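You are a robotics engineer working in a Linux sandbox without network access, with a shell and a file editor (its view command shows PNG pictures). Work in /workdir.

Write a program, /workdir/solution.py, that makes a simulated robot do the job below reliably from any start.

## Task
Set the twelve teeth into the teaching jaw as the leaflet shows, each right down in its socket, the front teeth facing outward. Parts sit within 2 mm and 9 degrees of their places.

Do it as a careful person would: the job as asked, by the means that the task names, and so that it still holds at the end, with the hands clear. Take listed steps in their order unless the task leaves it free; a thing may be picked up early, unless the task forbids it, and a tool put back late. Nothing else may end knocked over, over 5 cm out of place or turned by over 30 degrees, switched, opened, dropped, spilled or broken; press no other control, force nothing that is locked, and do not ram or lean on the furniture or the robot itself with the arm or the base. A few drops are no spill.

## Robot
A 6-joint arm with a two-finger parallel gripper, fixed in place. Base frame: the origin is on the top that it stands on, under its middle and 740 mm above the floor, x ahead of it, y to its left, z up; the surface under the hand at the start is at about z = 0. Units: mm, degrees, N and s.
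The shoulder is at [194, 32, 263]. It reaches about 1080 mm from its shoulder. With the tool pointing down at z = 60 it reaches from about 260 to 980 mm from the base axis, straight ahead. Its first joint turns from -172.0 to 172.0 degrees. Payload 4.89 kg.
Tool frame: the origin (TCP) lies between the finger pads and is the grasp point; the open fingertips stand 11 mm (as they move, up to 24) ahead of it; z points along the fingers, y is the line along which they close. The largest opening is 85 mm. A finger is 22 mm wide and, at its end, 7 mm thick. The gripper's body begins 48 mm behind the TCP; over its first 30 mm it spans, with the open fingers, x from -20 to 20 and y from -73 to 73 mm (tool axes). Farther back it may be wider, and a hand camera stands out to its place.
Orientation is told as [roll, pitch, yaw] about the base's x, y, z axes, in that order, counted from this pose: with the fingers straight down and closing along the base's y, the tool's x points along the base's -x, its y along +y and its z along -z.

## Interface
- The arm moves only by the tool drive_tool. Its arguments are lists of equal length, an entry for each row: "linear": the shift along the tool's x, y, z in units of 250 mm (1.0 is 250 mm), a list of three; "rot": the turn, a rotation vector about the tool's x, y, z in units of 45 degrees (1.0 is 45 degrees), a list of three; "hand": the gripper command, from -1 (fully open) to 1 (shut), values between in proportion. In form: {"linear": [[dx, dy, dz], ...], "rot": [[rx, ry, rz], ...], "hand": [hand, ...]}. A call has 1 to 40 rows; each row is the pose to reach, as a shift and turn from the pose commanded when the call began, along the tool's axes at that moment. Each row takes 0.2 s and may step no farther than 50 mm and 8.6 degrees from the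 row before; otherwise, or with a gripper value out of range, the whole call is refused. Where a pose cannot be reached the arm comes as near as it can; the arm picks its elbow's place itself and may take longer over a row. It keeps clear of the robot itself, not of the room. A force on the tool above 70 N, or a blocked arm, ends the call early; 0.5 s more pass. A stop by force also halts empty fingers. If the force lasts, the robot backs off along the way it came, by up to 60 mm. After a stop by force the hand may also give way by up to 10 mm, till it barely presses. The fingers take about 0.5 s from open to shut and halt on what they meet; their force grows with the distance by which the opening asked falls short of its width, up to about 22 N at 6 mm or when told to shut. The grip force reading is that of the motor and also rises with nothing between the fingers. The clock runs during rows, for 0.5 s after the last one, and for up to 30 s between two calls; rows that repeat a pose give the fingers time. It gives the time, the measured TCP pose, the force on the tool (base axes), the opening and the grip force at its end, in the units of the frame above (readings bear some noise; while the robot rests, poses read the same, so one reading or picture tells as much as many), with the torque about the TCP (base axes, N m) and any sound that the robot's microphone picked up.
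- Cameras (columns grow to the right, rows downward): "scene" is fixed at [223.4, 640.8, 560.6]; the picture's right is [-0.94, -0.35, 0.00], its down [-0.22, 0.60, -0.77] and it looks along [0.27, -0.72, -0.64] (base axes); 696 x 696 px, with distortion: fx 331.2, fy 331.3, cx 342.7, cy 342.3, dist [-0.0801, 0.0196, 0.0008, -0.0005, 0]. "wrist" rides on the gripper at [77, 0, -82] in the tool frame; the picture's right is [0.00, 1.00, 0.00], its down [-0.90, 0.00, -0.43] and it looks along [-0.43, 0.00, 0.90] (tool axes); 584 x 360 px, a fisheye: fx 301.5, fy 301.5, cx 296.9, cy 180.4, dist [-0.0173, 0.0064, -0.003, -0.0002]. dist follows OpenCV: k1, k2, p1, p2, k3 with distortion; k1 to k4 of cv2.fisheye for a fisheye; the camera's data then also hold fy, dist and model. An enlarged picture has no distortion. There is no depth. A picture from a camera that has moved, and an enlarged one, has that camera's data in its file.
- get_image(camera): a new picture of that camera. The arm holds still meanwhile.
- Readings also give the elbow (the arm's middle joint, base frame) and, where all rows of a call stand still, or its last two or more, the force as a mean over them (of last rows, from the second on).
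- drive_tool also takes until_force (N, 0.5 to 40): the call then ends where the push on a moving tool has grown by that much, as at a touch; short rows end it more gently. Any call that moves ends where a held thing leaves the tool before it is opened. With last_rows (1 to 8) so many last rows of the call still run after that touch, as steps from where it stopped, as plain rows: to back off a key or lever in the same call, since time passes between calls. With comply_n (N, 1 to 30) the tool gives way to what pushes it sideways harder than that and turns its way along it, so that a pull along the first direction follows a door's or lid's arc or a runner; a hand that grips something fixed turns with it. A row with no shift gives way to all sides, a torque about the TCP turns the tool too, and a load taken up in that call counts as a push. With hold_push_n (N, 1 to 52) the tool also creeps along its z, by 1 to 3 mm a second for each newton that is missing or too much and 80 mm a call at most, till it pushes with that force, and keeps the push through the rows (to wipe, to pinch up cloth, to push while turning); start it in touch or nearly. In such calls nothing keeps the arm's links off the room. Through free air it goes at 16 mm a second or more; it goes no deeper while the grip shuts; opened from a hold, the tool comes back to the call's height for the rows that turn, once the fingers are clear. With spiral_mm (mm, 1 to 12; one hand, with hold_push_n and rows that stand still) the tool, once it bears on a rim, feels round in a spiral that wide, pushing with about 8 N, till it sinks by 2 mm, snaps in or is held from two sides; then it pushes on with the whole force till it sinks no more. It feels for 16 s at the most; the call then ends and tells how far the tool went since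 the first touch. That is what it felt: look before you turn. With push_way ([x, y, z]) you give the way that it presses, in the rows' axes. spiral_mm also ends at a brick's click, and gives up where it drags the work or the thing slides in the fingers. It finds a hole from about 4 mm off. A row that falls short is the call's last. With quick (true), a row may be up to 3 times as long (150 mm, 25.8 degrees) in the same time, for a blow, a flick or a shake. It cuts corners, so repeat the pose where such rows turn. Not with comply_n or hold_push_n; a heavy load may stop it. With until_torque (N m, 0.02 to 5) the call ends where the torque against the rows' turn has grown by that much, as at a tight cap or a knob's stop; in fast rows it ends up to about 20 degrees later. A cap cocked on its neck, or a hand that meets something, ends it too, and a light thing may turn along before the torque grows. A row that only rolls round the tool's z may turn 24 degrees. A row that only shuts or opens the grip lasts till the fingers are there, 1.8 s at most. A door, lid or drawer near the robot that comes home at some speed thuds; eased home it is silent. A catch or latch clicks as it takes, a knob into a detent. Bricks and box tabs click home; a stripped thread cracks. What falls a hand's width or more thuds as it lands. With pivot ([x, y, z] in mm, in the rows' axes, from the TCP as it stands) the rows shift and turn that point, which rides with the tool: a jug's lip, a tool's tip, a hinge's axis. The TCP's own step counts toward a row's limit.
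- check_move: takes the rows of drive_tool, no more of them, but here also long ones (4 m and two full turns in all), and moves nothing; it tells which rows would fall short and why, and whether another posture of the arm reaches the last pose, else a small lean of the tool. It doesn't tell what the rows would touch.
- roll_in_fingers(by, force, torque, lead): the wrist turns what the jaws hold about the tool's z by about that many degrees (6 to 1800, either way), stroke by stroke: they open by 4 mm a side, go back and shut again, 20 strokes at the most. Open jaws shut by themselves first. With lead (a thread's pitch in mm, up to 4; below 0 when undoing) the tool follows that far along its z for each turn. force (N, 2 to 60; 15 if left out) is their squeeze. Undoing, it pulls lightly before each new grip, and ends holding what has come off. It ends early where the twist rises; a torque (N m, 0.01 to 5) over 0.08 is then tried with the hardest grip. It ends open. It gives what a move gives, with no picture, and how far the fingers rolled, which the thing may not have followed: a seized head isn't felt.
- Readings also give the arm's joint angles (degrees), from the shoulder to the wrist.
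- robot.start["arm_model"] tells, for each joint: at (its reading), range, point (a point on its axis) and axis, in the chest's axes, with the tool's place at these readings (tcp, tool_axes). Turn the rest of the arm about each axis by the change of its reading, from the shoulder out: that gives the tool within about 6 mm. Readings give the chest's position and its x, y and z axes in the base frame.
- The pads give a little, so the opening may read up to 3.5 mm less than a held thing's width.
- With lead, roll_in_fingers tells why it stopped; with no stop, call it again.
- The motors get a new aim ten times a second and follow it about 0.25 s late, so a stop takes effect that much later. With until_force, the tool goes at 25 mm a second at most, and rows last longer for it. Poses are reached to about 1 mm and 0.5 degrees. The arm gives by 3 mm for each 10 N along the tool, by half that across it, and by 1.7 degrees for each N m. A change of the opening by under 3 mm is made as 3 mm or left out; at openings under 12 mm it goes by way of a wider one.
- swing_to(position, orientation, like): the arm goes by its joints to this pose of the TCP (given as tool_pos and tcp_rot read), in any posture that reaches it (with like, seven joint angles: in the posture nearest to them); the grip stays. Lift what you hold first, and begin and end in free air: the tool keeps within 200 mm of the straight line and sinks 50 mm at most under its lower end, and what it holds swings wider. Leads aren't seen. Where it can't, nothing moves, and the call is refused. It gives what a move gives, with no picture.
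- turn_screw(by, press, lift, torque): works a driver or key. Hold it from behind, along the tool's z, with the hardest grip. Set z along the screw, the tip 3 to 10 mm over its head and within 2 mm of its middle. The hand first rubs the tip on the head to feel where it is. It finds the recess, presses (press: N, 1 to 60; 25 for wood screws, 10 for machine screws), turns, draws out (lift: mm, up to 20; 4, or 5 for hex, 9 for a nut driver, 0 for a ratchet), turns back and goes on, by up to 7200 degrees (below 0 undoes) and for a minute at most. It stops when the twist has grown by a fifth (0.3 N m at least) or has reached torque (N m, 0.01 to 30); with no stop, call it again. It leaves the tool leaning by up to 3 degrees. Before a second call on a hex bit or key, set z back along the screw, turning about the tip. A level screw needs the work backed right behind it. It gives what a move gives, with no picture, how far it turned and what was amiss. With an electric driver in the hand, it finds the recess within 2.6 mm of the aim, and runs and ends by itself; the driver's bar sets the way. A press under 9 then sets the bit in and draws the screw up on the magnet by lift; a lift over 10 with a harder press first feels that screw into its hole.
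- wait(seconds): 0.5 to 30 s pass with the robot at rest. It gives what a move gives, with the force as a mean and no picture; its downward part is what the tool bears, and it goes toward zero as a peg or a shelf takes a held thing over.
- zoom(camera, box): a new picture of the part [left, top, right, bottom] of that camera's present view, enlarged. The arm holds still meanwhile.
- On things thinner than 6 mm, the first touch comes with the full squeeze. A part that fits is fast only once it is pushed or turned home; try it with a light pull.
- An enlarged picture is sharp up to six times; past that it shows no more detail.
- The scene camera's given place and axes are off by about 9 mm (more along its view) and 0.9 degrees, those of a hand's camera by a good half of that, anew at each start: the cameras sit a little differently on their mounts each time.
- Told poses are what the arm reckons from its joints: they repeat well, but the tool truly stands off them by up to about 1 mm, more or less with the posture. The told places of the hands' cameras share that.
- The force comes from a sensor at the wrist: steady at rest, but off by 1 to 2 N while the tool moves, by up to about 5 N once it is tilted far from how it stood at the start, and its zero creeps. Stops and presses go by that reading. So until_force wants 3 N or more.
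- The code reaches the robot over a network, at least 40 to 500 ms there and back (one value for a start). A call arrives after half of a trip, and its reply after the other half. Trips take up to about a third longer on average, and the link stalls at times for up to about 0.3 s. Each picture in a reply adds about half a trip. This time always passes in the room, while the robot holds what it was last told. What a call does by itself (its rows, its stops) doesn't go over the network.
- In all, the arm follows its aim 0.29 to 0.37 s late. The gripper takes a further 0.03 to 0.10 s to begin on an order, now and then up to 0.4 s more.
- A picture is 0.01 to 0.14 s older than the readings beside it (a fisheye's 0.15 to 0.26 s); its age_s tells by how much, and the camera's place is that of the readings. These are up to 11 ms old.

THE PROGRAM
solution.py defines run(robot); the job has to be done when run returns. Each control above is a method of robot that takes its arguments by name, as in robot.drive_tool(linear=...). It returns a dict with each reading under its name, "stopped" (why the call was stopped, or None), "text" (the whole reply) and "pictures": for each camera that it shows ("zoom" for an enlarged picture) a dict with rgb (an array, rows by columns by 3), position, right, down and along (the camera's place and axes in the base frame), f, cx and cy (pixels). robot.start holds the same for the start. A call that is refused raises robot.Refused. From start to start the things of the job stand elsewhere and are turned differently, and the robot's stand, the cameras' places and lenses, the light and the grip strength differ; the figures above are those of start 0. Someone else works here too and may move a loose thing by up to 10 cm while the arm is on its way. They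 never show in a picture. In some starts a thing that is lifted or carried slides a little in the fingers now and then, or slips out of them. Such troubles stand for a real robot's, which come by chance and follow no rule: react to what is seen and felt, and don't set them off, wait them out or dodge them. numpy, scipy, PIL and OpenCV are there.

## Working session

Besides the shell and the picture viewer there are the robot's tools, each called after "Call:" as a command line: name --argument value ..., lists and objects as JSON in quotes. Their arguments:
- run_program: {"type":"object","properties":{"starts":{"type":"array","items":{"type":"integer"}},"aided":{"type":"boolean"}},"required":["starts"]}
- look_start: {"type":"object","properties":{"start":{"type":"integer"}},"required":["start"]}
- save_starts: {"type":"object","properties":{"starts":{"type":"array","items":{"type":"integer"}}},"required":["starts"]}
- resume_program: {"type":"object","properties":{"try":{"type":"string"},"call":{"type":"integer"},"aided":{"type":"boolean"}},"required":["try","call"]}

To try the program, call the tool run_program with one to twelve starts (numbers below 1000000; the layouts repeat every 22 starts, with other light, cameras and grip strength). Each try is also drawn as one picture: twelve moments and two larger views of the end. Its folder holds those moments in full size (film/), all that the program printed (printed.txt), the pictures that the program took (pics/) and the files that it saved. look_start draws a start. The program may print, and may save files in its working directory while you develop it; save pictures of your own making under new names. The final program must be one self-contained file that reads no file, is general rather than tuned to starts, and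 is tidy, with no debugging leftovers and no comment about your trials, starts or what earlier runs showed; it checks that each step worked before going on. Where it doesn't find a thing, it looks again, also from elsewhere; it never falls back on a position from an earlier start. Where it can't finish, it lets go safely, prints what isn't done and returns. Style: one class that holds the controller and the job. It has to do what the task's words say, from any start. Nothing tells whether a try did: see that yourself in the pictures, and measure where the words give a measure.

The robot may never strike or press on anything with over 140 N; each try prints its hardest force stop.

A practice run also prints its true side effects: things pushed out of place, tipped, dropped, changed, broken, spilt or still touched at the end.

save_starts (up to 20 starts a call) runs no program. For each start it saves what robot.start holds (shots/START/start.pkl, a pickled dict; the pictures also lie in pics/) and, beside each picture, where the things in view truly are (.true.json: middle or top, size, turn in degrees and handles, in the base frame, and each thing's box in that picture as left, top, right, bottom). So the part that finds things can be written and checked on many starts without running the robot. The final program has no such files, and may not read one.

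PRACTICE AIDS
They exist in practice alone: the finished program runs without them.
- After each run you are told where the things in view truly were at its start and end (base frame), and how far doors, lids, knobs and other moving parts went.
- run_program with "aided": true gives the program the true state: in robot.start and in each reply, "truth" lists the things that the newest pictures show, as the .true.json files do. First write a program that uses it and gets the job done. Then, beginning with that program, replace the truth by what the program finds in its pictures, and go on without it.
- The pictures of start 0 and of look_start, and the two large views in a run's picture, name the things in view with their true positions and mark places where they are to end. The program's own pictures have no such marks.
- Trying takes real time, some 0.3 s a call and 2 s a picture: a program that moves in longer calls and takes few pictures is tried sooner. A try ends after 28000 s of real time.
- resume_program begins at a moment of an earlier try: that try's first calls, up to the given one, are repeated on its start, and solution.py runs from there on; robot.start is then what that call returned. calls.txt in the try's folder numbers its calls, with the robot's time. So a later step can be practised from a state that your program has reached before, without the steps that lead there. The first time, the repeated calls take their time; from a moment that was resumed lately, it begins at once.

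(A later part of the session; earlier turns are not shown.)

```bash
cd /workdir && cat src/a_geometry.py
```

```text
"""Sets twelve model teeth into a teaching jaw, in the order of its leaflet.

The hand camera is calibrated on the jaw's sockets. Each tooth's kind and pose come from fitting
its outline in several pictures. A tooth goes straight into its socket where one grip suits both
places; otherwise it is first stood in a hole of the tooth board, or laid down in the open.

Poses are 4 x 4 matrices, lengths are in mm and angles in degrees.
"""
import itertools
import math
from functools import lru_cache, partial
from types import SimpleNamespace as Record

import cv2
import numpy as np
from scipy.optimize import least_squares
from scipy.spatial import ConvexHull
from scipy.spatial.transform import Rotation

UP = np.array([0.0, 0.0, 1.0])
LOOKING_DOWN = np.array([[0.0, 1, 0, 0], [1, 0, 0, 0], [0, 0, -1, 0], [0, 0, 0, 1]])

# A tooth's frame: the origin is at the root's tip, z runs to the crown and -y is its outer face.
# root: half widths at the outer and inner face, half depth. keyed: it fits one way round only.
# lying: its tilt when it lies on a level top.
# crown: (z, half width, y of the outer face, y of the inner face) for each level.
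TEETH = {
    'molar': Record(
        root=(11.7, 11.7, 11.2), keyed=False, lying=81,
        crown=[(20, 12.25, -11.6, 11.6), (23.4, 14.3, -14, 14), (27.4, 15.6, -15, 15),
               (32.3, 16.15, -15.2, 15.2), (36.4, 15.95, -14.7, 14.7), (38.4, 15.1, -13.8, 13.8),
               (42.7, 11.6, -10.9, 10.9)]),
    'premolar': Record(
        root=(5.93, 5.93, 8.13), keyed=False, lying=81,
        crown=[(20, 6.55, -8.7, 8.7), (23.5, 8, -10.65, 10.65), (27.6, 9.25, -11.35, 11.35),
               (33.7, 10.2, -11.6, 11.6), (37.7, 10.05, -11, 11), (39.7, 9.35, -10, 10),
               (43, 5, -8.45, 8.45), (44.3, 1.9, -8, 8)]),
    'canine': Record(
        root=(6.23, 3.97, 8.29), keyed=True, lying=82,
        crown=[(20.2, 7.05, -8.7, 8.75), (23.4, 8.35, -9.9, 10.2), (27.6, 9.15, -10.45, 10.7),
               (34.4, 9.9, -9.9, 10.15), (41.5, 9.75, -8.1, 6.35), (46.1, 7.3, -6.3, 3.35),
               (51.9, 2.65, -3.5, 0), (52.5, 1.55, -2.8, -0.65)]),
    'incisor': Record(
        root=(5.05, 2.85, 6.8), keyed=True, lying=84.5,
        crown=[(20.4, 5.45, -7.35, 7.3), (23.1, 6.35, -8.1, 8.3), (26.8, 7, -8.5, 8.6),
               (32.3, 7.75, -7.95, 8.15), (37.8, 8.2, -6.9, 4.55), (43, 8.3, -5.45, 1.15),
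               (46.8, 8.2, -4.05, -1.25)]),
}
ROOT_TAPER = [(0, 0.49), (5, 0.81), (10.2, 1), (20.1, 1)]
TOOTH_MIDDLE = (0, 0, 25)

# The jaw's frame lies in the top of the gum, with the front teeth towards -y. Its right half:
# kind, x, y, turn, width of the mouth at the outer and inner side, its length, half width of gum.
ARCH = [('molar', 67.44, 27.86, 73.9, 26.9, 26.9, 25.9, 18),
        ('premolar', 58.56, -0.09, 70.6, 15.3, 15.3, 19.9, 16),
        ('premolar', 50.06, -21.83, 66.3, 15.3, 15.3, 19.9, 15.5),
        ('canine', 39.56, -42.34, 58.5, 17.2, 11.4, 19.9, 14.5),
        ('incisor', 9.71, -68.44, 12.9, 13.8, 8.9, 16.9, 13),
        ('incisor', 26.56, -58.97, 43.1, 13.8, 8.9, 16.9, 13)]
BUILT_IN_MOLAR = (76.0, 60.3, 76.0)
JAW_BASE = [(0, -96), (60, -69), (108, 55), (95, 91)]
JAW_MIDDLE, GUM_HEIGHT, SOCKET_DEPTH = (0, -15, 6), 50, 20

# The board's frame lies in the table top, with the leaflet towards +y.
BOARD, HOLDER, HOLDER_X = (330, 110, 12), (88, 62, 28), 225
HOLE_SIZES = {'molar': (25.3, 24.3), 'premolar': (13.8, 18.3),
              'canine': (15.6, 18.3), 'incisor': (12.3, 15.3)}
HOLE_PLACES = {'molar': [(-167, -35), (283, 35)],
               'premolar': [(-225, -35), (167, -35), (167, 35), (225, 35)],
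               'canine': [(225, -35), (283, -35)],
               'incisor': [(-283, -35), (-283, 35), (-225, 35), (-167, 35)]}
WORK_AREA = ((-310, 0, 310), (-130, 130))

# The table's frame is much like the board's. Walls stand beyond its edges at +y and -x.
TABLE, WALL_Y, WALL_X = (650, 400), 413, 775

# The leaflet's frame lies in the middle of its lower front edge.
LEAFLET_WIDTH, LEAFLET_SECTION = 420, [(0, 0), (131, 270), (195, 0)]

SHOULDER = np.array([60.0, 0.0, 263.0])
UPPER_ARM, FOREARM, WRIST_SIDE, WRIST_LINK, HAND_LENGTH = 425, 392, 134, 100, 242
JOINT_RANGE = np.array([(-167, 167), (-60, 105), (12, 156), (-60, 265), (14, 166), (-172, 172)])
PLINTH = ((-125, 153), (-225, 135), (68, 101))
MAST, MAST_RADIUS = (-90, -160), 43
FULL_OPENING = 85.2
TRAVEL_HEIGHT = 90
LEAST_ROOM, TIGHT_ROOM, AMPLE_ROOM, SOCKET_PLAY = 0.1, 1.0, 3.0, 1.8
STAGE_COST = 12
TOLERANCE, WELL_SEATED, IN_SOCKET = (1.9, 8.5), (1.25, 5.5), (6, 18)
STEEPEST = 64
SLACK = 3
EDGE_BIAS, NEAREST = 0.1, 40
ROOT, CROWN, NECK, PLAIN = range(4)
SCATTER = np.random.default_rng(0).normal(size=(150, 6)) * np.linspace(10, 45, 150)[:, None]


def frame(shift=(0, 0, 0), turn=(0, 0, 0)):
    """The pose with this origin and rotation vector."""
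    pose = np.eye(4)
    pose[:3, :3] = cv2.Rodrigues(np.radians(np.array(turn, float)))[0]
    pose[:3, 3] = shift
    return pose


def flat(x, y, z=0.0, yaw=0.0):
    return frame((x, y, z), (0, 0, yaw))


def from_axes(y, z, origin):
    pose = np.eye(4)
    pose[:3] = np.column_stack([np.cross(y, z), y, z, origin])
    return pose


def shifted(pose, by):
    pose = pose.copy()
    pose[:3, 3] += by
    return pose


def inverse(pose):
    return np.linalg.inv(pose)


def place(pose, points):
    return np.asarray(points, float) @ pose[:3, :3].T + pose[:3, 3]


def turn_of(pose):
    return Rotation.from_matrix(pose[:3, :3]).as_rotvec(degrees=True)


def length(vector):
    return np.linalg.norm(vector, axis=-1)


def unit(vector):
    return np.asarray(vector, float) / (length(vector)[..., None] + 1e-12)


def angle(a, b):
    return math.degrees(math.acos(np.clip(unit(a) @ unit(b), -1, 1)))


def gap(a, b, point=(0, 0, 0)):
    """How far two poses are apart at a point of their frame, and by what angle."""
    cosine = ((a[:3, :3] * b[:3, :3]).sum() - 1) / 2
    return length(place(a, point) - place(b, point)), math.degrees(math.acos(np.clip(cosine, -1, 1)))


def within(a, b, limits):
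    """Whether two poses of a tooth differ by less than a distance and an angle."""
    return all(np.less(gap(a, b, TOOTH_MIDDLE), limits))


def between(a, b, step):
    """The poses on the straight way from a to b, without a."""
    distance, turn = gap(a, b)
    count = max(1, math.ceil(max(distance / step, turn / 7.5)))
    swing = turn_of(inverse(a) @ b)
    return [shifted(a @ frame(turn=swing * part), (b[:3, 3] - a[:3, 3]) * part)
            for part in np.arange(1, count + 1) / count]


def ramp(value, low, high):
    return np.clip((value - low) / (high - low), 0, 1)


DIRECTIONS = np.unique(np.round(unit(np.array(
    [d for d in itertools.product(range(-2, 3), repeat=3) if any(d)])), 6), axis=0)


def solid(corners, pale=False):
    """A convex body: its faces tell what it hides, its many bounds how far off a point is."""
    corners = np.array(corners, float)
    faces = DIRECTIONS
    if len(corners) < 20:
        faces = np.unique(np.round(ConvexHull(corners).equations[:, :3], 6), axis=0)
    faces, bounds = (np.column_stack([normals, -(corners @ normals.T).max(0)])
                     for normals in (faces, np.unique(np.vstack([faces, DIRECTIONS]), axis=0)))
    centre = (corners.min(0) + corners.max(0)) / 2
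    return Record(corners=corners, faces=faces, bounds=bounds, centre=centre,
                  radius=length(corners - centre).max(), pale=pale)


def block(x, y, z, pale=False):
    return solid(list(itertools.product(x, y, z)), pale)


def moved(solids, pose, give=0.0):
    """The solids at a pose; `give` is how far they may be pushed aside."""
    back = inverse(pose)
    return [Record(corners=place(pose, s.corners), faces=s.faces @ back, bounds=s.bounds @ back + (0, 0, 0, give),
                   centre=place(pose, s.centre), radius=s.radius, pale=s.pale) for s in solids]


def clearance(balls, solids, enough=25.0):
    """The least distance from balls (x, y, z, radius) to the solids, up to `enough`."""
    least = enough
    low, high = balls[:, :3].min(0), balls[:, :3].max(0)
    widest = balls[:, 3].max()
    for body in solids:
        if length(body.centre - np.clip(body.centre, low, high)) > body.radius + widest + least:
            continue
        near = balls[length(balls[:, :3] - body.centre) - balls[:, 3] < body.radius + least]
        for planes in (body.faces[:8], body.bounds):
            distance = (near[:, :3] @ planes[:, :3].T + planes[:, 3]).max(1) - near[:, 3]
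            near = near[distance < least]
        least = distance.min(initial=least)
    return least


def hidden(eye, points, solids):
    """Which points have a solid between them and the eye."""
    rays = points - eye
    reach = length(rays)
    result = np.zeros(len(points), bool)
    for body in solids:
        offset = body.centre - eye
        near = offset @ offset - (rays @ offset / reach) ** 2 < body.radius ** 2
        if near.any():
            rate = rays[near] @ body.faces[:, :3].T
            rate[rate == 0] = 1e-9
            cross = -(body.faces[:, :3] @ eye + body.faces[:, 3]) / rate
            enter = np.where(rate < 0, cross, 0).max(1).clip(0)
            leave = np.where(rate > 0, cross, 1).min(1)
            result[near] |= enter < np.minimum(leave, 1 - 1.0 / reach[near])
    return result


def balls_at(points, radius=0.0):
    points = np.reshape(points, (-1, 3))
    return np.column_stack([points, np.full(len(points), radius)])


def rod(start, end, radius):
    count = math.ceil(length(np.subtract(end, start)) / (0.8 * radius)) + 1
    return balls_at(np.linspace(start, end, count), radius)


def carried(pose, balls):
    return np.column_stack([place(pose, balls[:, :3]), balls[:, 3]])


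def lowest(balls):
    return (balls[:, 2] - balls[:, 3]).min()


def headroom(point, solids):
    """How much room a hand has around and over a point."""
    return clearance(np.vstack([balls_at(point + z * UP, 0.6 * z) for z in (0, 220, 450)]), solids, 65)


def rim(corners, z, spacing=2.0):
    """Points along the sides of a level polygon, each with its side's direction."""
    rows = []
    for start, end in zip(corners, np.roll(corners, -1, axis=0)):
        side = length(end - start)
        for part in np.linspace(1.5 / side, 1 - 1.5 / side, max(3, int(side / spacing))):
            rows.append([*(start + (end - start) * part), z, *unit(end - start), 0])
    return np.array(rows)


def either_way(kind, pose):
    """The poses in which a tooth of this kind fits a socket."""
    return [pose] if TEETH[kind].keyed else [pose, pose @ flat(0, 0, 0, 180)]


def along(corners, step):
    """The poses on the straight ways through these corners, without the first."""
    return [pose for a, b in zip(corners, corners[1:]) for pose in between(a, b, step)]


def rectangle(half_x, half_y, x=0.0, y=0.0):
    return np.array([(-1, -1), (1, -1), (1, 1), (-1, 1)]) * (half_x, half_y) + (x, y)


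@lru_cache(None)
def tooth_shape(kind):
    """A tooth as two convex point sets, root and crown."""
    outer, inner, depth = TEETH[kind].root
    root = np.array([(side * width * scale, y * scale, z) for z, scale in ROOT_TAPER
                     for width, y in ((outer, -depth), (inner, depth)) for side in (-1, 1)])
    around = np.linspace(0, 2 * np.pi, 32, endpoint=False)
    u, v = (np.sign(t) * abs(t) ** 0.69 for t in (np.cos(around), np.sin(around)))
    crown = np.vstack([np.column_stack([width * u, (back + front + (back - front) * v) / 2, z + 0 * u])
                       for z, width, front, back in TEETH[kind].crown])
    return Record(parts=(root, crown), points=np.vstack([root, crown]),
                  solids=[solid(root, True), solid(crown, True)],
                  balls=balls_at(np.vstack([root, crown[::2]])))


@lru_cache(None)
def jaw_shape():
    sockets, gum = [], []
    for (rank, (kind, x, y, yaw, outer, inner, size, width)), side in itertools.product(enumerate(ARCH), (1, -1)):
        top = flat(side * x, y, 0, side * yaw)
        mouth = place(top, np.array([(-outer, -size, 0), (outer, -size, 0),
                                     (inner, size, 0), (-inner, size, 0)]) / 2)[:, :2]
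        sockets.append(Record(kind=kind, rank=rank, pose=shifted(top, -SOCKET_DEPTH * UP), mouth=mouth,
                              rim=rim(mouth, 0)))
        gum += moved([block((-outer / 2 - 5, outer / 2 + 5), (-width, width), (-SOCKET_DEPTH, 0))], top)
    x, y, yaw = BUILT_IN_MOLAR
    molars = []
    for side in (1, -1):
        top = flat(side * x, y, 0, side * yaw)
        gum += moved([block((-23, 23), (-19, 19), (-SOCKET_DEPTH, 0))], top)
        molars.append(shifted(top, -SOCKET_DEPTH * UP))
    base = solid([(side * x, y, z) for x, y in JAW_BASE for side in (1, -1)
                  for z in (BOARD[2] - GUM_HEIGHT, -SOCKET_DEPTH)], True)
    crowns = [moved(tooth_shape('molar').solids[1:], pose)[0] for pose in molars]
    return Record(sockets=sockets, gum=gum, molars=molars, solids=gum + crowns + [base])


@lru_cache(None)
def board_shape():
    holes = [Record(kind=kind, pose=flat(x, y, BOARD[2]),
                    rim=rim(rectangle(*np.divide(HOLE_SIZES[kind], 2), x, y), HOLDER[2]))
             for kind, places in HOLE_PLACES.items() for x, y in places]
    holders = [block((x - HOLDER[0], x + HOLDER[0]), (-HOLDER[1], HOLDER[1]), (BOARD[2], HOLDER[2]))
               for x in (-HOLDER_X, HOLDER_X)]
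    plate = block((-BOARD[0], BOARD[0]), (-BOARD[1], BOARD[1]), (0, BOARD[2]))
    table = block((-900, 900), (-600, 600), (-100, 0))
    return Record(holes=holes, rims=np.vstack([hole.rim for hole in holes]), solids=holders + [plate, table])


def wall_shape():
    return [block((-1500, 1500), (WALL_Y, 900), (-100, 1500)), block((-1200, -WALL_X), (-1500, 900), (-100, 1500))]


def stand_shape():
    """The mast, the arm's pedestal and the plinth."""
    posts = [solid([place(flat(*centre, z, yaw), (radius, 0, 0)) for yaw in range(0, 360, 45) for z in (100, top)])
             for centre, radius, top in ((MAST, MAST_RADIUS, 1200), (SHOULDER[:2], 72, 250))]
    return posts + [block(*PLINTH)]


def leaflet_shape():
    return solid([(side * LEAFLET_WIDTH / 2, y, z) for y, z in LEAFLET_SECTION for side in (1, -1)], True)


def leaflet_rim():
    """The lower edge of the leaflet's face and the lower half of its sides."""
    corners = [(side * LEAFLET_WIDTH / 2, *np.multiply(LEAFLET_SECTION[1], part))
               for side, part in ((1, 0.5), (1, 0), (-1, 0), (-1, 0.5))]
    return np.array([[*point, *unit(np.subtract(end, start))] for start, end in zip(corners, corners[1:])
                     for point in rod(start, end, 5)[1:-1, :3]])


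def fingertip(opening):
    """How far the fingertips stand ahead of the TCP."""
    return np.interp(opening, (0, 21, 34, 43, 64, 85), (24.2, 24, 23.2, 22.1, 17.6, 10.9))


@lru_cache(None)
def hand_shape(opening):
    """The hand in the tool's frame: balls for clearance, solids for what it hides."""
    tip, half = fingertip(opening), opening / 2
    pad = itertools.product(np.linspace(-11, 11, 9), (half, half + 3.3, half + 6.6),
                            tip - np.array([0, 2.5, 5, 8, 11, 15, 20, 26, 32, 38]))
    back = itertools.product((-7.5, -2.5, 2.5, 7.5), (half + 10, half + 13.5),
                             tip - np.array([6.5, 10, 14, 19, 25, 31, 37]))
    joint, heel = (half + 7.5, tip - 45), (half + 28, tip - 53)
    knuckle = (58 + 0.11 * opening, -66 - 0.28 * opening)
    links = [rod((x, *start), (x, *end), 8) for x, (start, end) in
             [(side * 12, (joint, (13, -79))) for side in (-1, 1)] +
             [(side * 6, pair) for side in (-1, 1) for pair in ((joint, heel), (heel, knuckle))]]
    finger = np.vstack([balls_at(list(pad)), balls_at(list(back)), *links,
                        rod((0, *knuckle), (0, 30, -88), 14), rod((0, 0, -68), (0, 22, -72), 21),
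                        rod((-43, 8, -102), (-43, 8, -125), 18), balls_at((84, 6, -103), 24)])
    body = [rod((0, 0, -118), (0, 0, -150), 42), rod((30, 0, -135), (70, 0, -120), 15)]
    solids = [block((-width, width), (side * near, side * far), z) for side in (-1, 1)
              for width, near, far, z in ((11.3, half - 0.3, half + 7, (tip - 38, tip + 0.3)),
                                          (8, half + 6, half + 14, (tip - 45, tip - 6)),
                                          (20, half, half + 38, (-60, tip - 37)))]
    return Record(balls=np.vstack([finger, finger * (1, -1, 1, 1), *body]), solids=solids)


@lru_cache(None)
def hand_outline():
    """Few balls that stand for the open hand."""
    balls = hand_shape(85).balls
    return np.vstack([balls[balls[:, 3] > 10], rod((0, -45, 0), (0, 45, 0), 20)])


def joints_for(tool):
    """The six joint angles for a tool pose with the elbow up, or None if it is out of reach."""
    x, z = tool[:3, 0], tool[:3, 2]
    wx, wy, wz = tool[:3, 3] - HAND_LENGTH * z - SHOULDER
    if math.hypot(wx, wy) < WRIST_SIDE + 25:
        return None
    base = math.atan2(wy, wx) - math.asin(WRIST_SIDE / math.hypot(wx, wy))
    c, s = math.cos(base), math.sin(base)
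    lean = math.atan2(-z[0] * c - z[1] * s, -z[2])
    out = wx * c + wy * s - WRIST_LINK * math.cos(lean)
    up = wz + WRIST_LINK * math.sin(lean)
    cosine = (out ** 2 + up ** 2 - UPPER_ARM ** 2 - FOREARM ** 2) / (2 * UPPER_ARM * FOREARM)
    if abs(cosine) > 1:
        return None
    elbow = math.acos(cosine)
    shoulder = math.atan2(out, up) - math.atan2(FOREARM * math.sin(elbow), UPPER_ARM + FOREARM * cosine)
    link = np.array([c * math.cos(lean), s * math.cos(lean), -math.sin(lean)])
    return np.degrees([base, shoulder, elbow, shoulder + elbow - lean,
                       math.acos(max(-1, min(1, z[1] * c - z[0] * s))),
                       math.atan2(link @ tool[:3, 1], -link @ x)])


def joint_slack(joints):
    """How far joint angles are from the ends of their ranges."""
    if joints is None:
        return -math.inf
    return min((joints - JOINT_RANGE[:, 0]).min(), (JOINT_RANGE[:, 1] - joints).min())


def arm_at(joints):
    """The tool pose at these joint angles, and the arm's joints and axes on the way there."""
    base, shoulder, elbow, wrist, swing, roll = np.radians(joints)
    out = np.array([math.cos(base), math.sin(base), 0])
    side = np.array([-out[1], out[0], 0])
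    lean = shoulder + elbow - wrist
    link = out * math.cos(lean) - UP * math.sin(lean)
    z = side * math.cos(swing) - (out * math.sin(lean) + UP * math.cos(lean)) * math.sin(swing)
    at_elbow = SHOULDER + UPPER_ARM * (out * math.sin(shoulder) + UP * math.cos(shoulder))
    at_wrist = at_elbow + FOREARM * (out * math.sin(shoulder + elbow) + UP * math.cos(shoulder + elbow))
    at_hand = at_wrist + WRIST_SIDE * side + WRIST_LINK * link
    y = link * math.sin(roll) - np.cross(z, link) * math.cos(roll)
    return Record(tool=from_axes(y, z, at_hand + HAND_LENGTH * z), elbow=at_elbow, wrist=at_wrist,
                  hand=at_hand, side=side, link=link, z=z)


def arm_balls(joints):
    """The arm as balls: its upper arm, its forearm, its wrist, and the forearm's end beyond the wrist."""
    arm = arm_at(joints)
    side = arm.side
    upper_arm = [rod(SHOULDER, SHOULDER + 145 * side, 64), rod(SHOULDER + 138 * side, arm.elbow + 138 * side, 52),
                 balls_at(SHOULDER + 150 * side, 80), balls_at(arm.elbow + 170 * side, 86)]
    forearm = [rod(arm.elbow, arm.elbow + 145 * side, 62), rod(arm.elbow, arm.wrist, 46)]
    wrist = [rod(arm.wrist - 10 * side, arm.wrist + WRIST_SIDE * side, 46),
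             rod(arm.hand - (WRIST_LINK + 15) * arm.link, arm.hand, 46),
             rod(arm.hand - 15 * arm.z, arm.hand + 100 * arm.z, 45)]
    end = balls_at(arm.wrist + 36 * unit(arm.wrist - arm.elbow), 50)
    return np.vstack(upper_arm), np.vstack(forearm), np.vstack(wrist), end


def joint_steps(first, last):
    return list(np.linspace(first, last, int(abs(last - first).max() / 5) + 2)[1:])


def swing(start, end, straight=False):
    """The poses on the way between two poses with the joints turning evenly, or None.

    On a straight way the tool turns likewise, but its origin keeps to the line.
    """
    first, last = joints_for(start), joints_for(end)
    if first is None or last is None:
        return None
    corners = np.array([arm_at(joints).tool for joints in joint_steps(first, last)])
    if straight:
        corners[:, :3, 3] = np.linspace(start[:3, 3], end[:3, 3], len(corners) + 1)[1:]
    return along([start, *corners], 42)


def detour(start, end, free):
    """A winding way through free poses, or None. It grows from both ends towards poses scattered around them."""
    if joints_for(start) is None or joints_for(end) is None:
        return None
    trees = [[start]], [[end]]
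    for scatter, (near, other) in zip(SCATTER, itertools.cycle(itertools.product((start, end), repeat=2))):
        aim = arm_at(joints_for(near) + scatter).tool
        aim[:3, 3] = 0.75 * near[:3, 3] + 0.25 * other[:3, 3] + (scatter[0], scatter[1], 2 * abs(scatter[2]))
        if not free(aim):
            continue
        for tree in trees:
            path = min(tree, key=lambda path: length(joints_for(path[-1]) - joints_for(aim)))
            tree.append(path + list(itertools.takewhile(free, swing(path[-1], aim, True))))
        for there, back in ((trees[0][-1], trees[1][-1]), (trees[0][-1], [end]), ([start], trees[1][-1])):
            across = swing(there[-1], back[-1], True)
            if all(map(free, across[3::6] + across)):
                return there[1:] + across + back[-2::-1]
    return None


def ball_gap(these, those):
    return (length(these[:, None, :3] - those[:, :3]) - these[:, None, 3] - those[:, 3]).min()


def pinches(kind):
    """Lines along which the fingers can close on a tooth: direction, points touched, and a cost."""
    shape = tooth_shape(kind)
    lines = [(flat(0, 0, 0, roll)[:3, 1], shape.points, {0: 0, 90: 14}.get(roll, 18)) for roll in range(0, 180, 15)]
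    lines += [(unit((x, y, 6)), shape.points, 25) for x, y in ((0, 0), (1, 0), (-1, 0), (0, 1), (0, -1))]
    lines += [(axis, shape.parts[0], 15) for axis in np.eye(3)[int(TEETH[kind].keyed):2]]
    for axis, points, cost in lines:
        ends = np.array([np.average(points, 0, np.exp(side * points @ axis / 0.15)) for side in (1, -1)])
        skew = angle(ends[0] - ends[1], axis)
        if skew < 22:
            yield Record(axis=axis, ends=ends, width=np.ptp(points @ axis), cost=cost + skew * (cost > 0),
                         by_root=points is shape.parts[0])


@lru_cache(None)
def grips(kind):
    """Ways to hold a tooth: the tool's poses in the tooth's frame, widths, fingertip corners and costs."""
    rows = []
    for pinch, slant in itertools.product(pinches(kind), range(-170, 181, 10)):
        straight = -UP if abs(pinch.axis[2]) < 0.5 else unit(np.cross(pinch.axis, (0, 1, 0)))
        inward = place(frame(turn=pinch.axis * slant), straight)
        tip = fingertip(pinch.width)
        pads = np.array(list(itertools.product((-11, 11), (-pinch.width / 2 - 6.6, pinch.width / 2 + 6.6),
                                               (tip, tip - 38))))
        for side in (1, -1):
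            middle = from_axes(side * pinch.axis, inward, pinch.ends.mean(0))
            spread = abs(place(inverse(middle), pinch.ends[0]))
            root_hidden = middle[2, 0] > 0.25
            for bite, offset in itertools.product((12, 9.5, 7, 4.5, 3), (0, -2, 2, -5, 5, -7, 7)):
                pose = shifted(middle, middle[:3, :3] @ (offset, 0, bite + spread[2] - tip))
                corners, edge = place(pose, pads), 11 - abs(offset) - spread[0]
                if edge > 3 and not (pinch.by_root and corners[:, 2].max() > SOCKET_DEPTH - 0.4):
                    rows.append((pose, pinch.width, corners[::2], pinch.cost + 0.1 * min(abs(slant), 90) +
                                 10 * root_hidden + 50 / bite + 50 / edge))
    return Record(**dict(zip(('poses', 'widths', 'tips', 'costs'), map(np.array, zip(*rows)))))


@lru_cache(None)
def stances():
    """Tool poses, from upright to leaning well over, with the shut fingertips at the origin and little below them."""
    tools = [flat(0, 0, 0, azimuth) @ frame(turn=(0, tilt, 0)) @ LOOKING_DOWN @ flat(0, 0, -fingertip(0), roll)
             for tilt, step in ((0, 30), (15, 30), (30, 30), (45, 15), (57, 10), (68, 10))
             for azimuth in range(0, 360, step) for roll in range(0, 360 if tilt else 1, 90)]
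    return [tool for tool in tools if lowest(carried(tool, hand_shape(0).balls)) > -15]


def tilt_of(tools):
    """How far tools lean from pointing straight down."""
    return np.degrees(np.arccos(np.clip(-tools[..., 2, 2], -1, 1)))


def resemble(tools, other):
    """Which of the tool poses are much like the other."""
    return (length(tools[:, :3, 3] - other[:3, 3]) < 8) & (abs(tools - other)[:, :3, :3].max((1, 2)) < 0.25)


def resting_turns(kind):
    """A tooth standing, lying on its sides and lying on its faces, each with the least cost of going on."""
    lying = frame(turn=(0, TEETH[kind].lying, 0))
    return [(np.eye(4), 10)] + [(lying @ flat(0, 0, 0, roll), 45 + roll % 180 / 5) for roll in (0, 90, 180, 270)]


def grounded(kind, pose):
    """A tooth's pose shifted so that it touches the ground, with its middle over the origin."""
    return shifted(pose, -np.append(place(pose, TOOTH_MIDDLE)[:2], place(pose, tooth_shape(kind).points)[:, 2].min()))


def seat_at(pose, depth, cost=0, short=0, socket=None):
    """A place to set a tooth, so deep in a hole. It is let go `short` of the floor, and slides the rest."""
    return Record(pose=shifted(pose, short * UP), depth=max(0, depth - short), cost=cost, short=short, socket=socket)
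```

```bash
cd /workdir && cat src/b_vision.py
```

```text
def read_pose(reply):
    pose = frame(reply['tool_pos'])
    pose[:3, :3] = Rotation.from_euler('xyz', reply['tcp_rot'], degrees=True).as_matrix() * (-1, 1, -1)
    return pose


def camera_pose(picture):
    pose = frame(picture['position'])
    axes = np.column_stack([picture['right'], picture['down'], picture['along']])
    pose[:3, :3] = Rotation.from_matrix(axes).as_matrix()
    return pose


def project(view, points, camera=None):
    """The pixels at which a view shows points, and the pixels per mm there."""
    camera = view.camera if camera is None else camera
    local = (points - camera[:3, 3]) @ camera[:3, :3]
    scale = view.f / np.maximum(local[..., 2], 1)
    return local[..., :2] * scale[..., None] + view.centre, scale


def sight(view, pixel):
    return unit(view.camera[:3, :3] @ np.append((pixel - view.centre) / view.f, 1))


def on_level(view, pixel, z):
    ray = sight(view, pixel)
    return view.camera[:3, 3] + ray * (z - view.camera[2, 3]) / min(ray[2], -0.05)


def sample(image, pixels):
    pixels = np.asarray(pixels, np.float32)
    return cv2.remap(image, pixels[..., 0], pixels[..., 1], cv2.INTER_LINEAR)


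def in_picture(view, pixels, border=4):
    return ((pixels > border) & (pixels < np.array(view.colour.shape[1::-1]) - border)).all(-1)


def covered(view, solids, grow=0):
    """The mask of the pixels that show these solids."""
    mask = np.zeros(view.colour.shape[:2], np.uint8)
    for body in solids:
        ahead = (body.corners - view.camera[:3, 3]) @ view.camera[:3, 2] - NEAREST
        shown = ahead > 0
        if shown.any():
            part = (ahead[shown, None] / (ahead[shown, None] - ahead[~shown]))[..., None]
            cuts = body.corners[shown, None] * (1 - part) + body.corners[~shown] * part
            pixels = project(view, np.vstack([body.corners[shown], *cuts]))[0]
            cv2.fillConvexPoly(mask, cv2.convexHull(np.int32(np.round(pixels))), 1)
    return cv2.dilate(mask, np.ones((2 * int(grow) + 1,) * 2, np.uint8)) > 0


def tooth_outline(kind, view, pose, spacing):
    """Points on a tooth's outline (its own frame), their normals in the picture, and their roles."""
    hulls = []
    for part in tooth_shape(kind).parts:
        pixels, scale = project(view, place(pose, part))
        order = cv2.convexHull(np.float32(pixels), returnPoints=False)[:, 0]
        order = np.append(order, order[0])
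        sides = np.diff(pixels[order], axis=0)
        hulls.append((part[order], pixels[order], unit(sides)[:, ::-1] * (1, -1), length(sides)))
    from_above = place(inverse(pose), view.camera[:3, 3])[2] > 2 * SOCKET_DEPTH
    points, normals, roles = [], [], []
    for index, (corners, pixels, outward, sides) in enumerate(hulls):
        ends = np.append(0, np.cumsum(sides))
        marks = np.arange(0, ends[-1], spacing * scale[0])
        side = np.searchsorted(ends, marks, 'right') - 1
        part = ((marks - ends[side]) / sides[side])[:, None]
        at = pixels[side] * (1 - part) + pixels[side + 1] * part
        _, other, other_outward, _ = hulls[1 - index]
        free = (at @ other_outward.T - (other[:-1] * other_outward).sum(1)).max(1) > 0.3 * scale[0]
        shown = free | (index == CROWN and from_above)
        points.append((corners[side] * (1 - part) + corners[side + 1] * part)[shown])
        normals.append(outward[side][shown])
        roles.append(np.where(free, index, NECK)[shown])
    return np.vstack(points), np.vstack(normals), np.concatenate(roles)


def rim_outline(rims, view, pose):
    """The same for points on straight edges."""
    start, end = (project(view, place(pose, rims[:, :3] + step * rims[:, 3:]))[0] for step in (0, 1))
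    return rims[:, :3], unit(end - start)[:, ::-1] * (1, -1), np.full(len(rims), PLAIN)


def find_edges(view, layer, pixels, normals, roles, scale, span):
    """How far along each normal the best edge lies (mm), and how well its colours suit its role (0 if none).

    In the colour layer any edge counts; in a likelihood map only a fall along the normal.
    """
    pitch = span / 12
    steps = np.arange(-13, 14) * pitch

    def profile(image, shift=0.0):
        return sample(image, pixels[:, None] + (normals * scale[:, None])[:, None] * (steps + shift)[:, None])

    values = profile(getattr(view, layer))
    change = values[:, :-2] - values[:, 2:]
    if layer == 'colour':
        strength, least = length(change), 0.012 * np.clip(2 * pitch * scale, 0.5, 3)
    else:
        strength, least = change, 0.12
    inside, outside = (profile(view.root, shift)[:, 1:-1] for shift in (-1.1, 0.9))
    suits = np.choose(roles[:, None], [inside, (1 - inside) * (1 - outside), 1 - inside, 1]).clip(0.1, 1)
    best = (strength * suits * np.exp(-0.7 * (steps[1:-1] / span) ** 2)).argmax(1)
    rows = np.arange(len(best))
    for _ in range(3):
        best = best.clip(1, 23)
        before, peak, after = around = [strength[rows, best + k] for k in (-1, 0, 1)]
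        climb = np.argmax(around, axis=0) - 1
        best = best + climb
    fine = np.clip((after - before) / (2 * np.maximum(2 * peak - before - after, 1e-9)), -0.5, 0.5)
    return (best - 12 + fine) * pitch, suits[rows, best] * ((climb == 0) & (peak > least))


def align(outline, pose, views, solids, spans, leeway, pivot=(0, 0, 0), layer='colour', prior=None,
          play=0.01):
    """Moves a model till its outline lies on the edges of the views.

    leeway is how far it may be off the prior pose (3 shifts and 3 turns, in its own frame); play is
    how far each view may be off the others. The score is the share of the outline that fits.
    """
    prior = pose if prior is None else prior
    centre = frame(pivot)
    stiffness = 1 / np.array([*leeway, *[play] * 2 * len(views), EDGE_BIAS]) ** 2
    drift = np.zeros((len(views), 2))
    fit = Record(pose=pose, score=0.0, scores=np.zeros(len(views)), count=0)
    for span in spans:
        slopes, offsets, owners, trust = [], [], [], []
        seen = np.zeros(len(views))
        for index, view in enumerate(views):
            points, normals, roles = outline(view, fit.pose)
            world = place(fit.pose, points)
            pixels, scale = project(view, world)
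            pixels = pixels + drift[index] * scale[:, None]
            keep = in_picture(view, pixels) & ~hidden(view.camera[:3, 3], world, solids + view.hand)
            seen[index] = keep.sum()
            if not keep.any():
                continue
            points, normals, pixels, scale = points[keep], normals[keep], pixels[keep], scale[keep]
            offset, suits = find_edges(view, layer, pixels, normals, roles[keep], scale, span)
            found = suits > 0
            depth = -((pixels - view.centre) / view.f * normals).sum(1)
            push = np.column_stack([normals, depth]) @ view.camera[:3, :3].T @ fit.pose[:3, :3]
            slope = np.zeros((len(points), len(stiffness)))
            slope[:, :3], slope[:, 3:6] = push, np.radians(np.cross(points - pivot, push))
            slope[:, 6 + 2 * index:8 + 2 * index], slope[:, -1] = normals, 1
            slopes.append(slope[found])
            offsets.append(offset[found])
            owners.append(np.full(found.sum(), index))
            trust.append(suits[found])
        fit.count = seen.sum()
        if sum(map(len, offsets)) < 8:
            fit.score, fit.scores = 0.0, 0 * seen
            break
        slopes, offsets, trust = np.vstack(slopes), np.concatenate(offsets), np.concatenate(trust)
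        away = inverse(prior @ centre) @ fit.pose @ centre
        away = np.concatenate([away[:3, 3], turn_of(away), drift.ravel(), [0]])
        step = np.zeros(len(stiffness))
        for width in (span / 2, span / 3, span / 4, span / 6):
            weight = (0.3 + 0.7 * trust) / (1 + ((offsets - slopes @ step) / width) ** 2) / (0.25 * span + 0.1) ** 2
            step = np.linalg.solve(slopes.T * weight @ slopes + np.diag(stiffness),
                                   slopes.T @ (weight * offsets) - stiffness * away)
        fit.pose = fit.pose @ centre @ frame(step[:3], step[3:6]) @ inverse(centre)
        drift += step[6:-1].reshape(-1, 2)
        good = trust * np.exp(-0.5 * ((offsets - slopes @ step) / (span / 4)) ** 2)
        fit.scores = np.bincount(np.concatenate(owners), good, len(views)) / np.maximum(seen, 1)
        fit.score = good.sum() / fit.count
    return fit


def fit_rim(rims, guesses, views, solids, spans, layer='tooth'):
    """The pose on the table top at which these edges fit the views best, or the first guess if they don't."""
    fit = max((align(partial(rim_outline, rims), guess, views, solids, spans,
                     (spans[0], spans[0], 0.001, 0.001, 0.001, 2), layer=layer, play=0.3) for guess in guesses),
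              key=lambda fit: fit.score)
    return fit.pose if fit.score > 0.25 else guesses[0]


def fit_leaflet(views, solids, *guesses):
    """The leaflet's pose. Its lower edge says little of where it ends, so each guess is tried shifted along it."""
    starts = [guess @ flat(aside, 0) for guess in guesses for aside in sorted(range(-150, 151, 30), key=abs)]
    return fit_rim(leaflet_rim(), starts, views, solids, (30, 18, 10, 6, 4))


def match_plan(views, layer, around, reach, pitch, patches, yaws):
    """Finds a flat pattern on the plane of the pose `around`, within `reach` of its origin.

    layer makes a map of a view; patches are (polygon, weight), drawn in their order.
    Gives the pose and a score up to 1.
    """
    half = math.ceil(max(length(polygon).max() for polygon, _ in patches) / pitch)
    x, y = np.meshgrid(*(np.arange(-count, count + 1) * pitch
                         for count in half + np.broadcast_to(reach, 2) // pitch))
    plan = seen = 0
    for view in views:
        pixels = project(view, place(around, np.dstack([x, y, 0 * x])))[0]
        clear = np.float32(~covered(view, view.hand, 3))
        plan, seen = plan + sample(np.float32(layer(view)) * clear, pixels), seen + sample(clear, pixels)
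    plan = plan / np.maximum(seen, 1)
    best = (around, -1.0)
    for yaw in yaws:
        pattern = np.zeros((2 * half + 1,) * 2, np.float32)
        for polygon, weight in patches:
            corners = polygon @ flat(0, 0, 0, yaw)[:2, :2].T / pitch + half
            cv2.fillPoly(pattern, [np.int32(np.round(corners * 16))], weight, shift=4)
        scores = cv2.matchTemplate(plan, pattern, cv2.TM_CCORR) / pattern.clip(0).sum()
        _, score, _, (column, row) = cv2.minMaxLoc(scores)
        if score > best[1]:
            best = (around @ flat(x[0, column + half], y[row + half, 0], 0, yaw), score)
    return best


def bluish(view):
    colour = cv2.GaussianBlur(view.colour, (0, 0), 1) + 0.02
    cast = np.median((colour / colour.mean(2, keepdims=True)).reshape(-1, 3), axis=0)
    red, green, blue = np.moveaxis(colour / cast, 2, 0)
    hue = ramp(np.log((green + blue) / (2 * red)), 0.22, 0.36)
    return hue * ramp(green / np.median(green[hue >= min(0.9, hue.max())]), 0.55, 0.8)


def pink(view):
    excess = view.colour[..., 0] - 1.2 * view.colour[..., 1]
    return ramp(excess / max(np.percentile(excess, 99.7), 0.03), 0.1, 0.75)


def pale(view):
    return ramp(view.colour[..., 0] / np.percentile(view.colour[..., 0], 97), 0.5, 0.7)


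def match_board(views, around, reach, pitch, yaws):
    patches = [(rectangle(BOARD[0] + 35, BOARD[1] + 35), -1), (rectangle(*BOARD[:2]), 1),
               (rectangle(70, 60), 0)]
    patches += [(rectangle(*HOLDER[:2], x), -0.4) for x in (-HOLDER_X, HOLDER_X)]
    pose, score = match_plan(views, bluish, shifted(around, BOARD[2] * UP), reach, pitch, patches, yaws)
    return shifted(pose, -BOARD[2] * UP), score


def match_jaw(views, around, reach, pitch, yaws):
    shape = jaw_shape()
    patches = [(np.array(JAW_BASE + [(-x, y) for x, y in JAW_BASE[::-1]]) * 1.1, -0.4)]
    patches += [(cv2.convexHull(np.float32(body.corners[:, :2]))[:, 0], 1) for body in shape.gum]
    patches += [(socket.mouth, -0.5) for socket in shape.sockets]
    patches += [(rectangle(14, 14, *pose[:2, 3]), -0.5) for pose in shape.molars]
    return match_plan(views, pink, around, reach, pitch, patches, yaws)


def match_leaflet(views, around, reach, yaws):
    half = LEAFLET_WIDTH / 2
    patches = [(rectangle(half + 30, 28, 0, 2), -1), (rectangle(half, 15, 0, 15), 1)]
    return match_plan(views, pale, around, reach, 2, patches, yaws)


def rows_for(start, poses):
    """The rows that lead from the start pose through these poses."""
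    steps = [inverse(start) @ pose for pose in poses]
    return dict(linear=[(step[:3, 3] / 250).tolist() for step in steps],
                rot=[(turn_of(step) / 45).tolist() for step in steps])


def add_layers(view, white):
    """Adds maps of how likely each pixel is to show a tooth, and to show a root."""
    red, green, blue = np.moveaxis(cv2.GaussianBlur(view.colour, (0, 0), 1) / white + 0.01, 2, 0)
    not_gum = 1 - ramp(np.log(red / green), 0.25, 0.4)
    yellow = np.log(green / blue)
    view.root = np.float32(ramp(yellow + 0.08 * red, 0.14, 0.23) * ramp(red, 0.12, 0.2) * not_gum)
    view.tooth = np.float32(np.maximum(ramp(red * (1 + 5 * yellow), 0.24, 0.5) * not_gum, view.root))


def thickness(view, layer, known, point):
    """For each pixel, how deep (mm) it lies in a patch of the layer that is no known solid."""
    scale = project(view, point)[1]
    mask = (getattr(view, layer) > 0.5) & ~covered(view, known + view.hand, 2 * scale)
    mask = cv2.morphologyEx(np.uint8(mask), cv2.MORPH_CLOSE, np.ones((3, 3), np.uint8))
    return cv2.distanceTransform(np.pad(mask, 1), cv2.DIST_L2, 5)[1:-1, 1:-1] / np.float32(scale)


def thickest(views, layer, known, around, reach, levels):
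    """The point near `around` that lies deepest in the layer's patches in all views, and how deep."""
    ticks = np.arange(-reach, reach + 1, 2.0)
    grid = np.stack(np.meshgrid(around[0] + ticks, around[1] + ticks, levels), -1).reshape(len(ticks), -1, 3)
    depth = np.mean([np.sqrt(sample(thickness(view, layer, known, around), project(view, grid)[0]))
                     for view in views], axis=0) ** 2
    best = np.unravel_index((depth * (1 - 0.008 * length(grid - around))).argmax(), depth.shape)
    return grid[best], depth[best]


def fit_tooth(kind, pose, views, solids, spans, leeway=(8, 8, 8, 25, 25, 40), play=0.15, **options):
    """Aligns a tooth with the views."""
    spacing = 1.2 if min(spans) < 1.5 else 3.0
    fit = align(lambda view, at: tooth_outline(kind, view, at, spacing), pose, views, solids, spans,
                leeway, TOOTH_MIDDLE, play=play, **options)
    fit.kind = kind
    return fit


def alike(a, b):
    """Whether two fits mean the same tooth the same way round."""
    return a.kind == b.kind and min(gap(a.pose, pose)[1] for pose in either_way(b.kind, b.pose)) < 30


def identify(views, solids, guesses, layer='tooth'):
    """The best fit of any kind of tooth from guesses of (crown's middle, axis), with its lead."""
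    fits = []
    for (crown, axis), kind in itertools.product(guesses, TEETH):
        start = from_axes(unit(np.cross(axis, (0.6, 0.48, 0.64))), axis, crown - 32 * axis)
        fits += [fit_tooth(kind, start @ flat(0, 0, 0, roll), views, solids, (7, 4, 2.5), layer=layer)
                 for roll in range(0, 360 if TEETH[kind].keyed else 180, 45)]
    rivals = []
    for fit in sorted(fits, key=lambda fit: -fit.score):
        if len(rivals) < 8 and sum(alike(fit, other) for other in rivals) < 2:
            rivals.append(fit)
    fits = [fit_tooth(fit.kind, fit.pose, views, solids, (3, 2, 1.4, 1)) for fit in rivals]
    best = max(fits, key=lambda fit: fit.score)
    fits += [fit_tooth(best.kind, best.pose @ flat(0, 0, 0, roll), views, solids, (3, 2, 1.4, 1))
             for roll in (0, 90, 180, 270)]
    best = max(fits, key=lambda fit: fit.score)
    best.lead = best.score - max((fit.score for fit in fits if not alike(fit, best)), default=0)
    return best


def solve_mount(views, poses, error, jaw):
    """The camera's mounting error and the jaw's pose that agree best with the jaw's pose in each view."""
    points = np.array([socket.rim[0, :3] for socket in jaw_shape().sockets])
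    targets = [project(view, place(pose, points)) for view, pose in zip(views, poses)]

    def unpack(x):
        return error @ frame(x[:3], x[3:6]), jaw @ flat(*x[6:])

    def misses(x):
        mount, pose = unpack(x)
        return np.concatenate([(project(view, place(pose, points), view.told @ mount)[0] - pixels).ravel()
                               / scale.mean() for view, (pixels, scale) in zip(views, targets)])

    result = least_squares(misses, np.zeros(10), loss='soft_l1', f_scale=0.3)
    return (*unpack(result.x), math.sqrt(np.mean(result.fun ** 2)))
```

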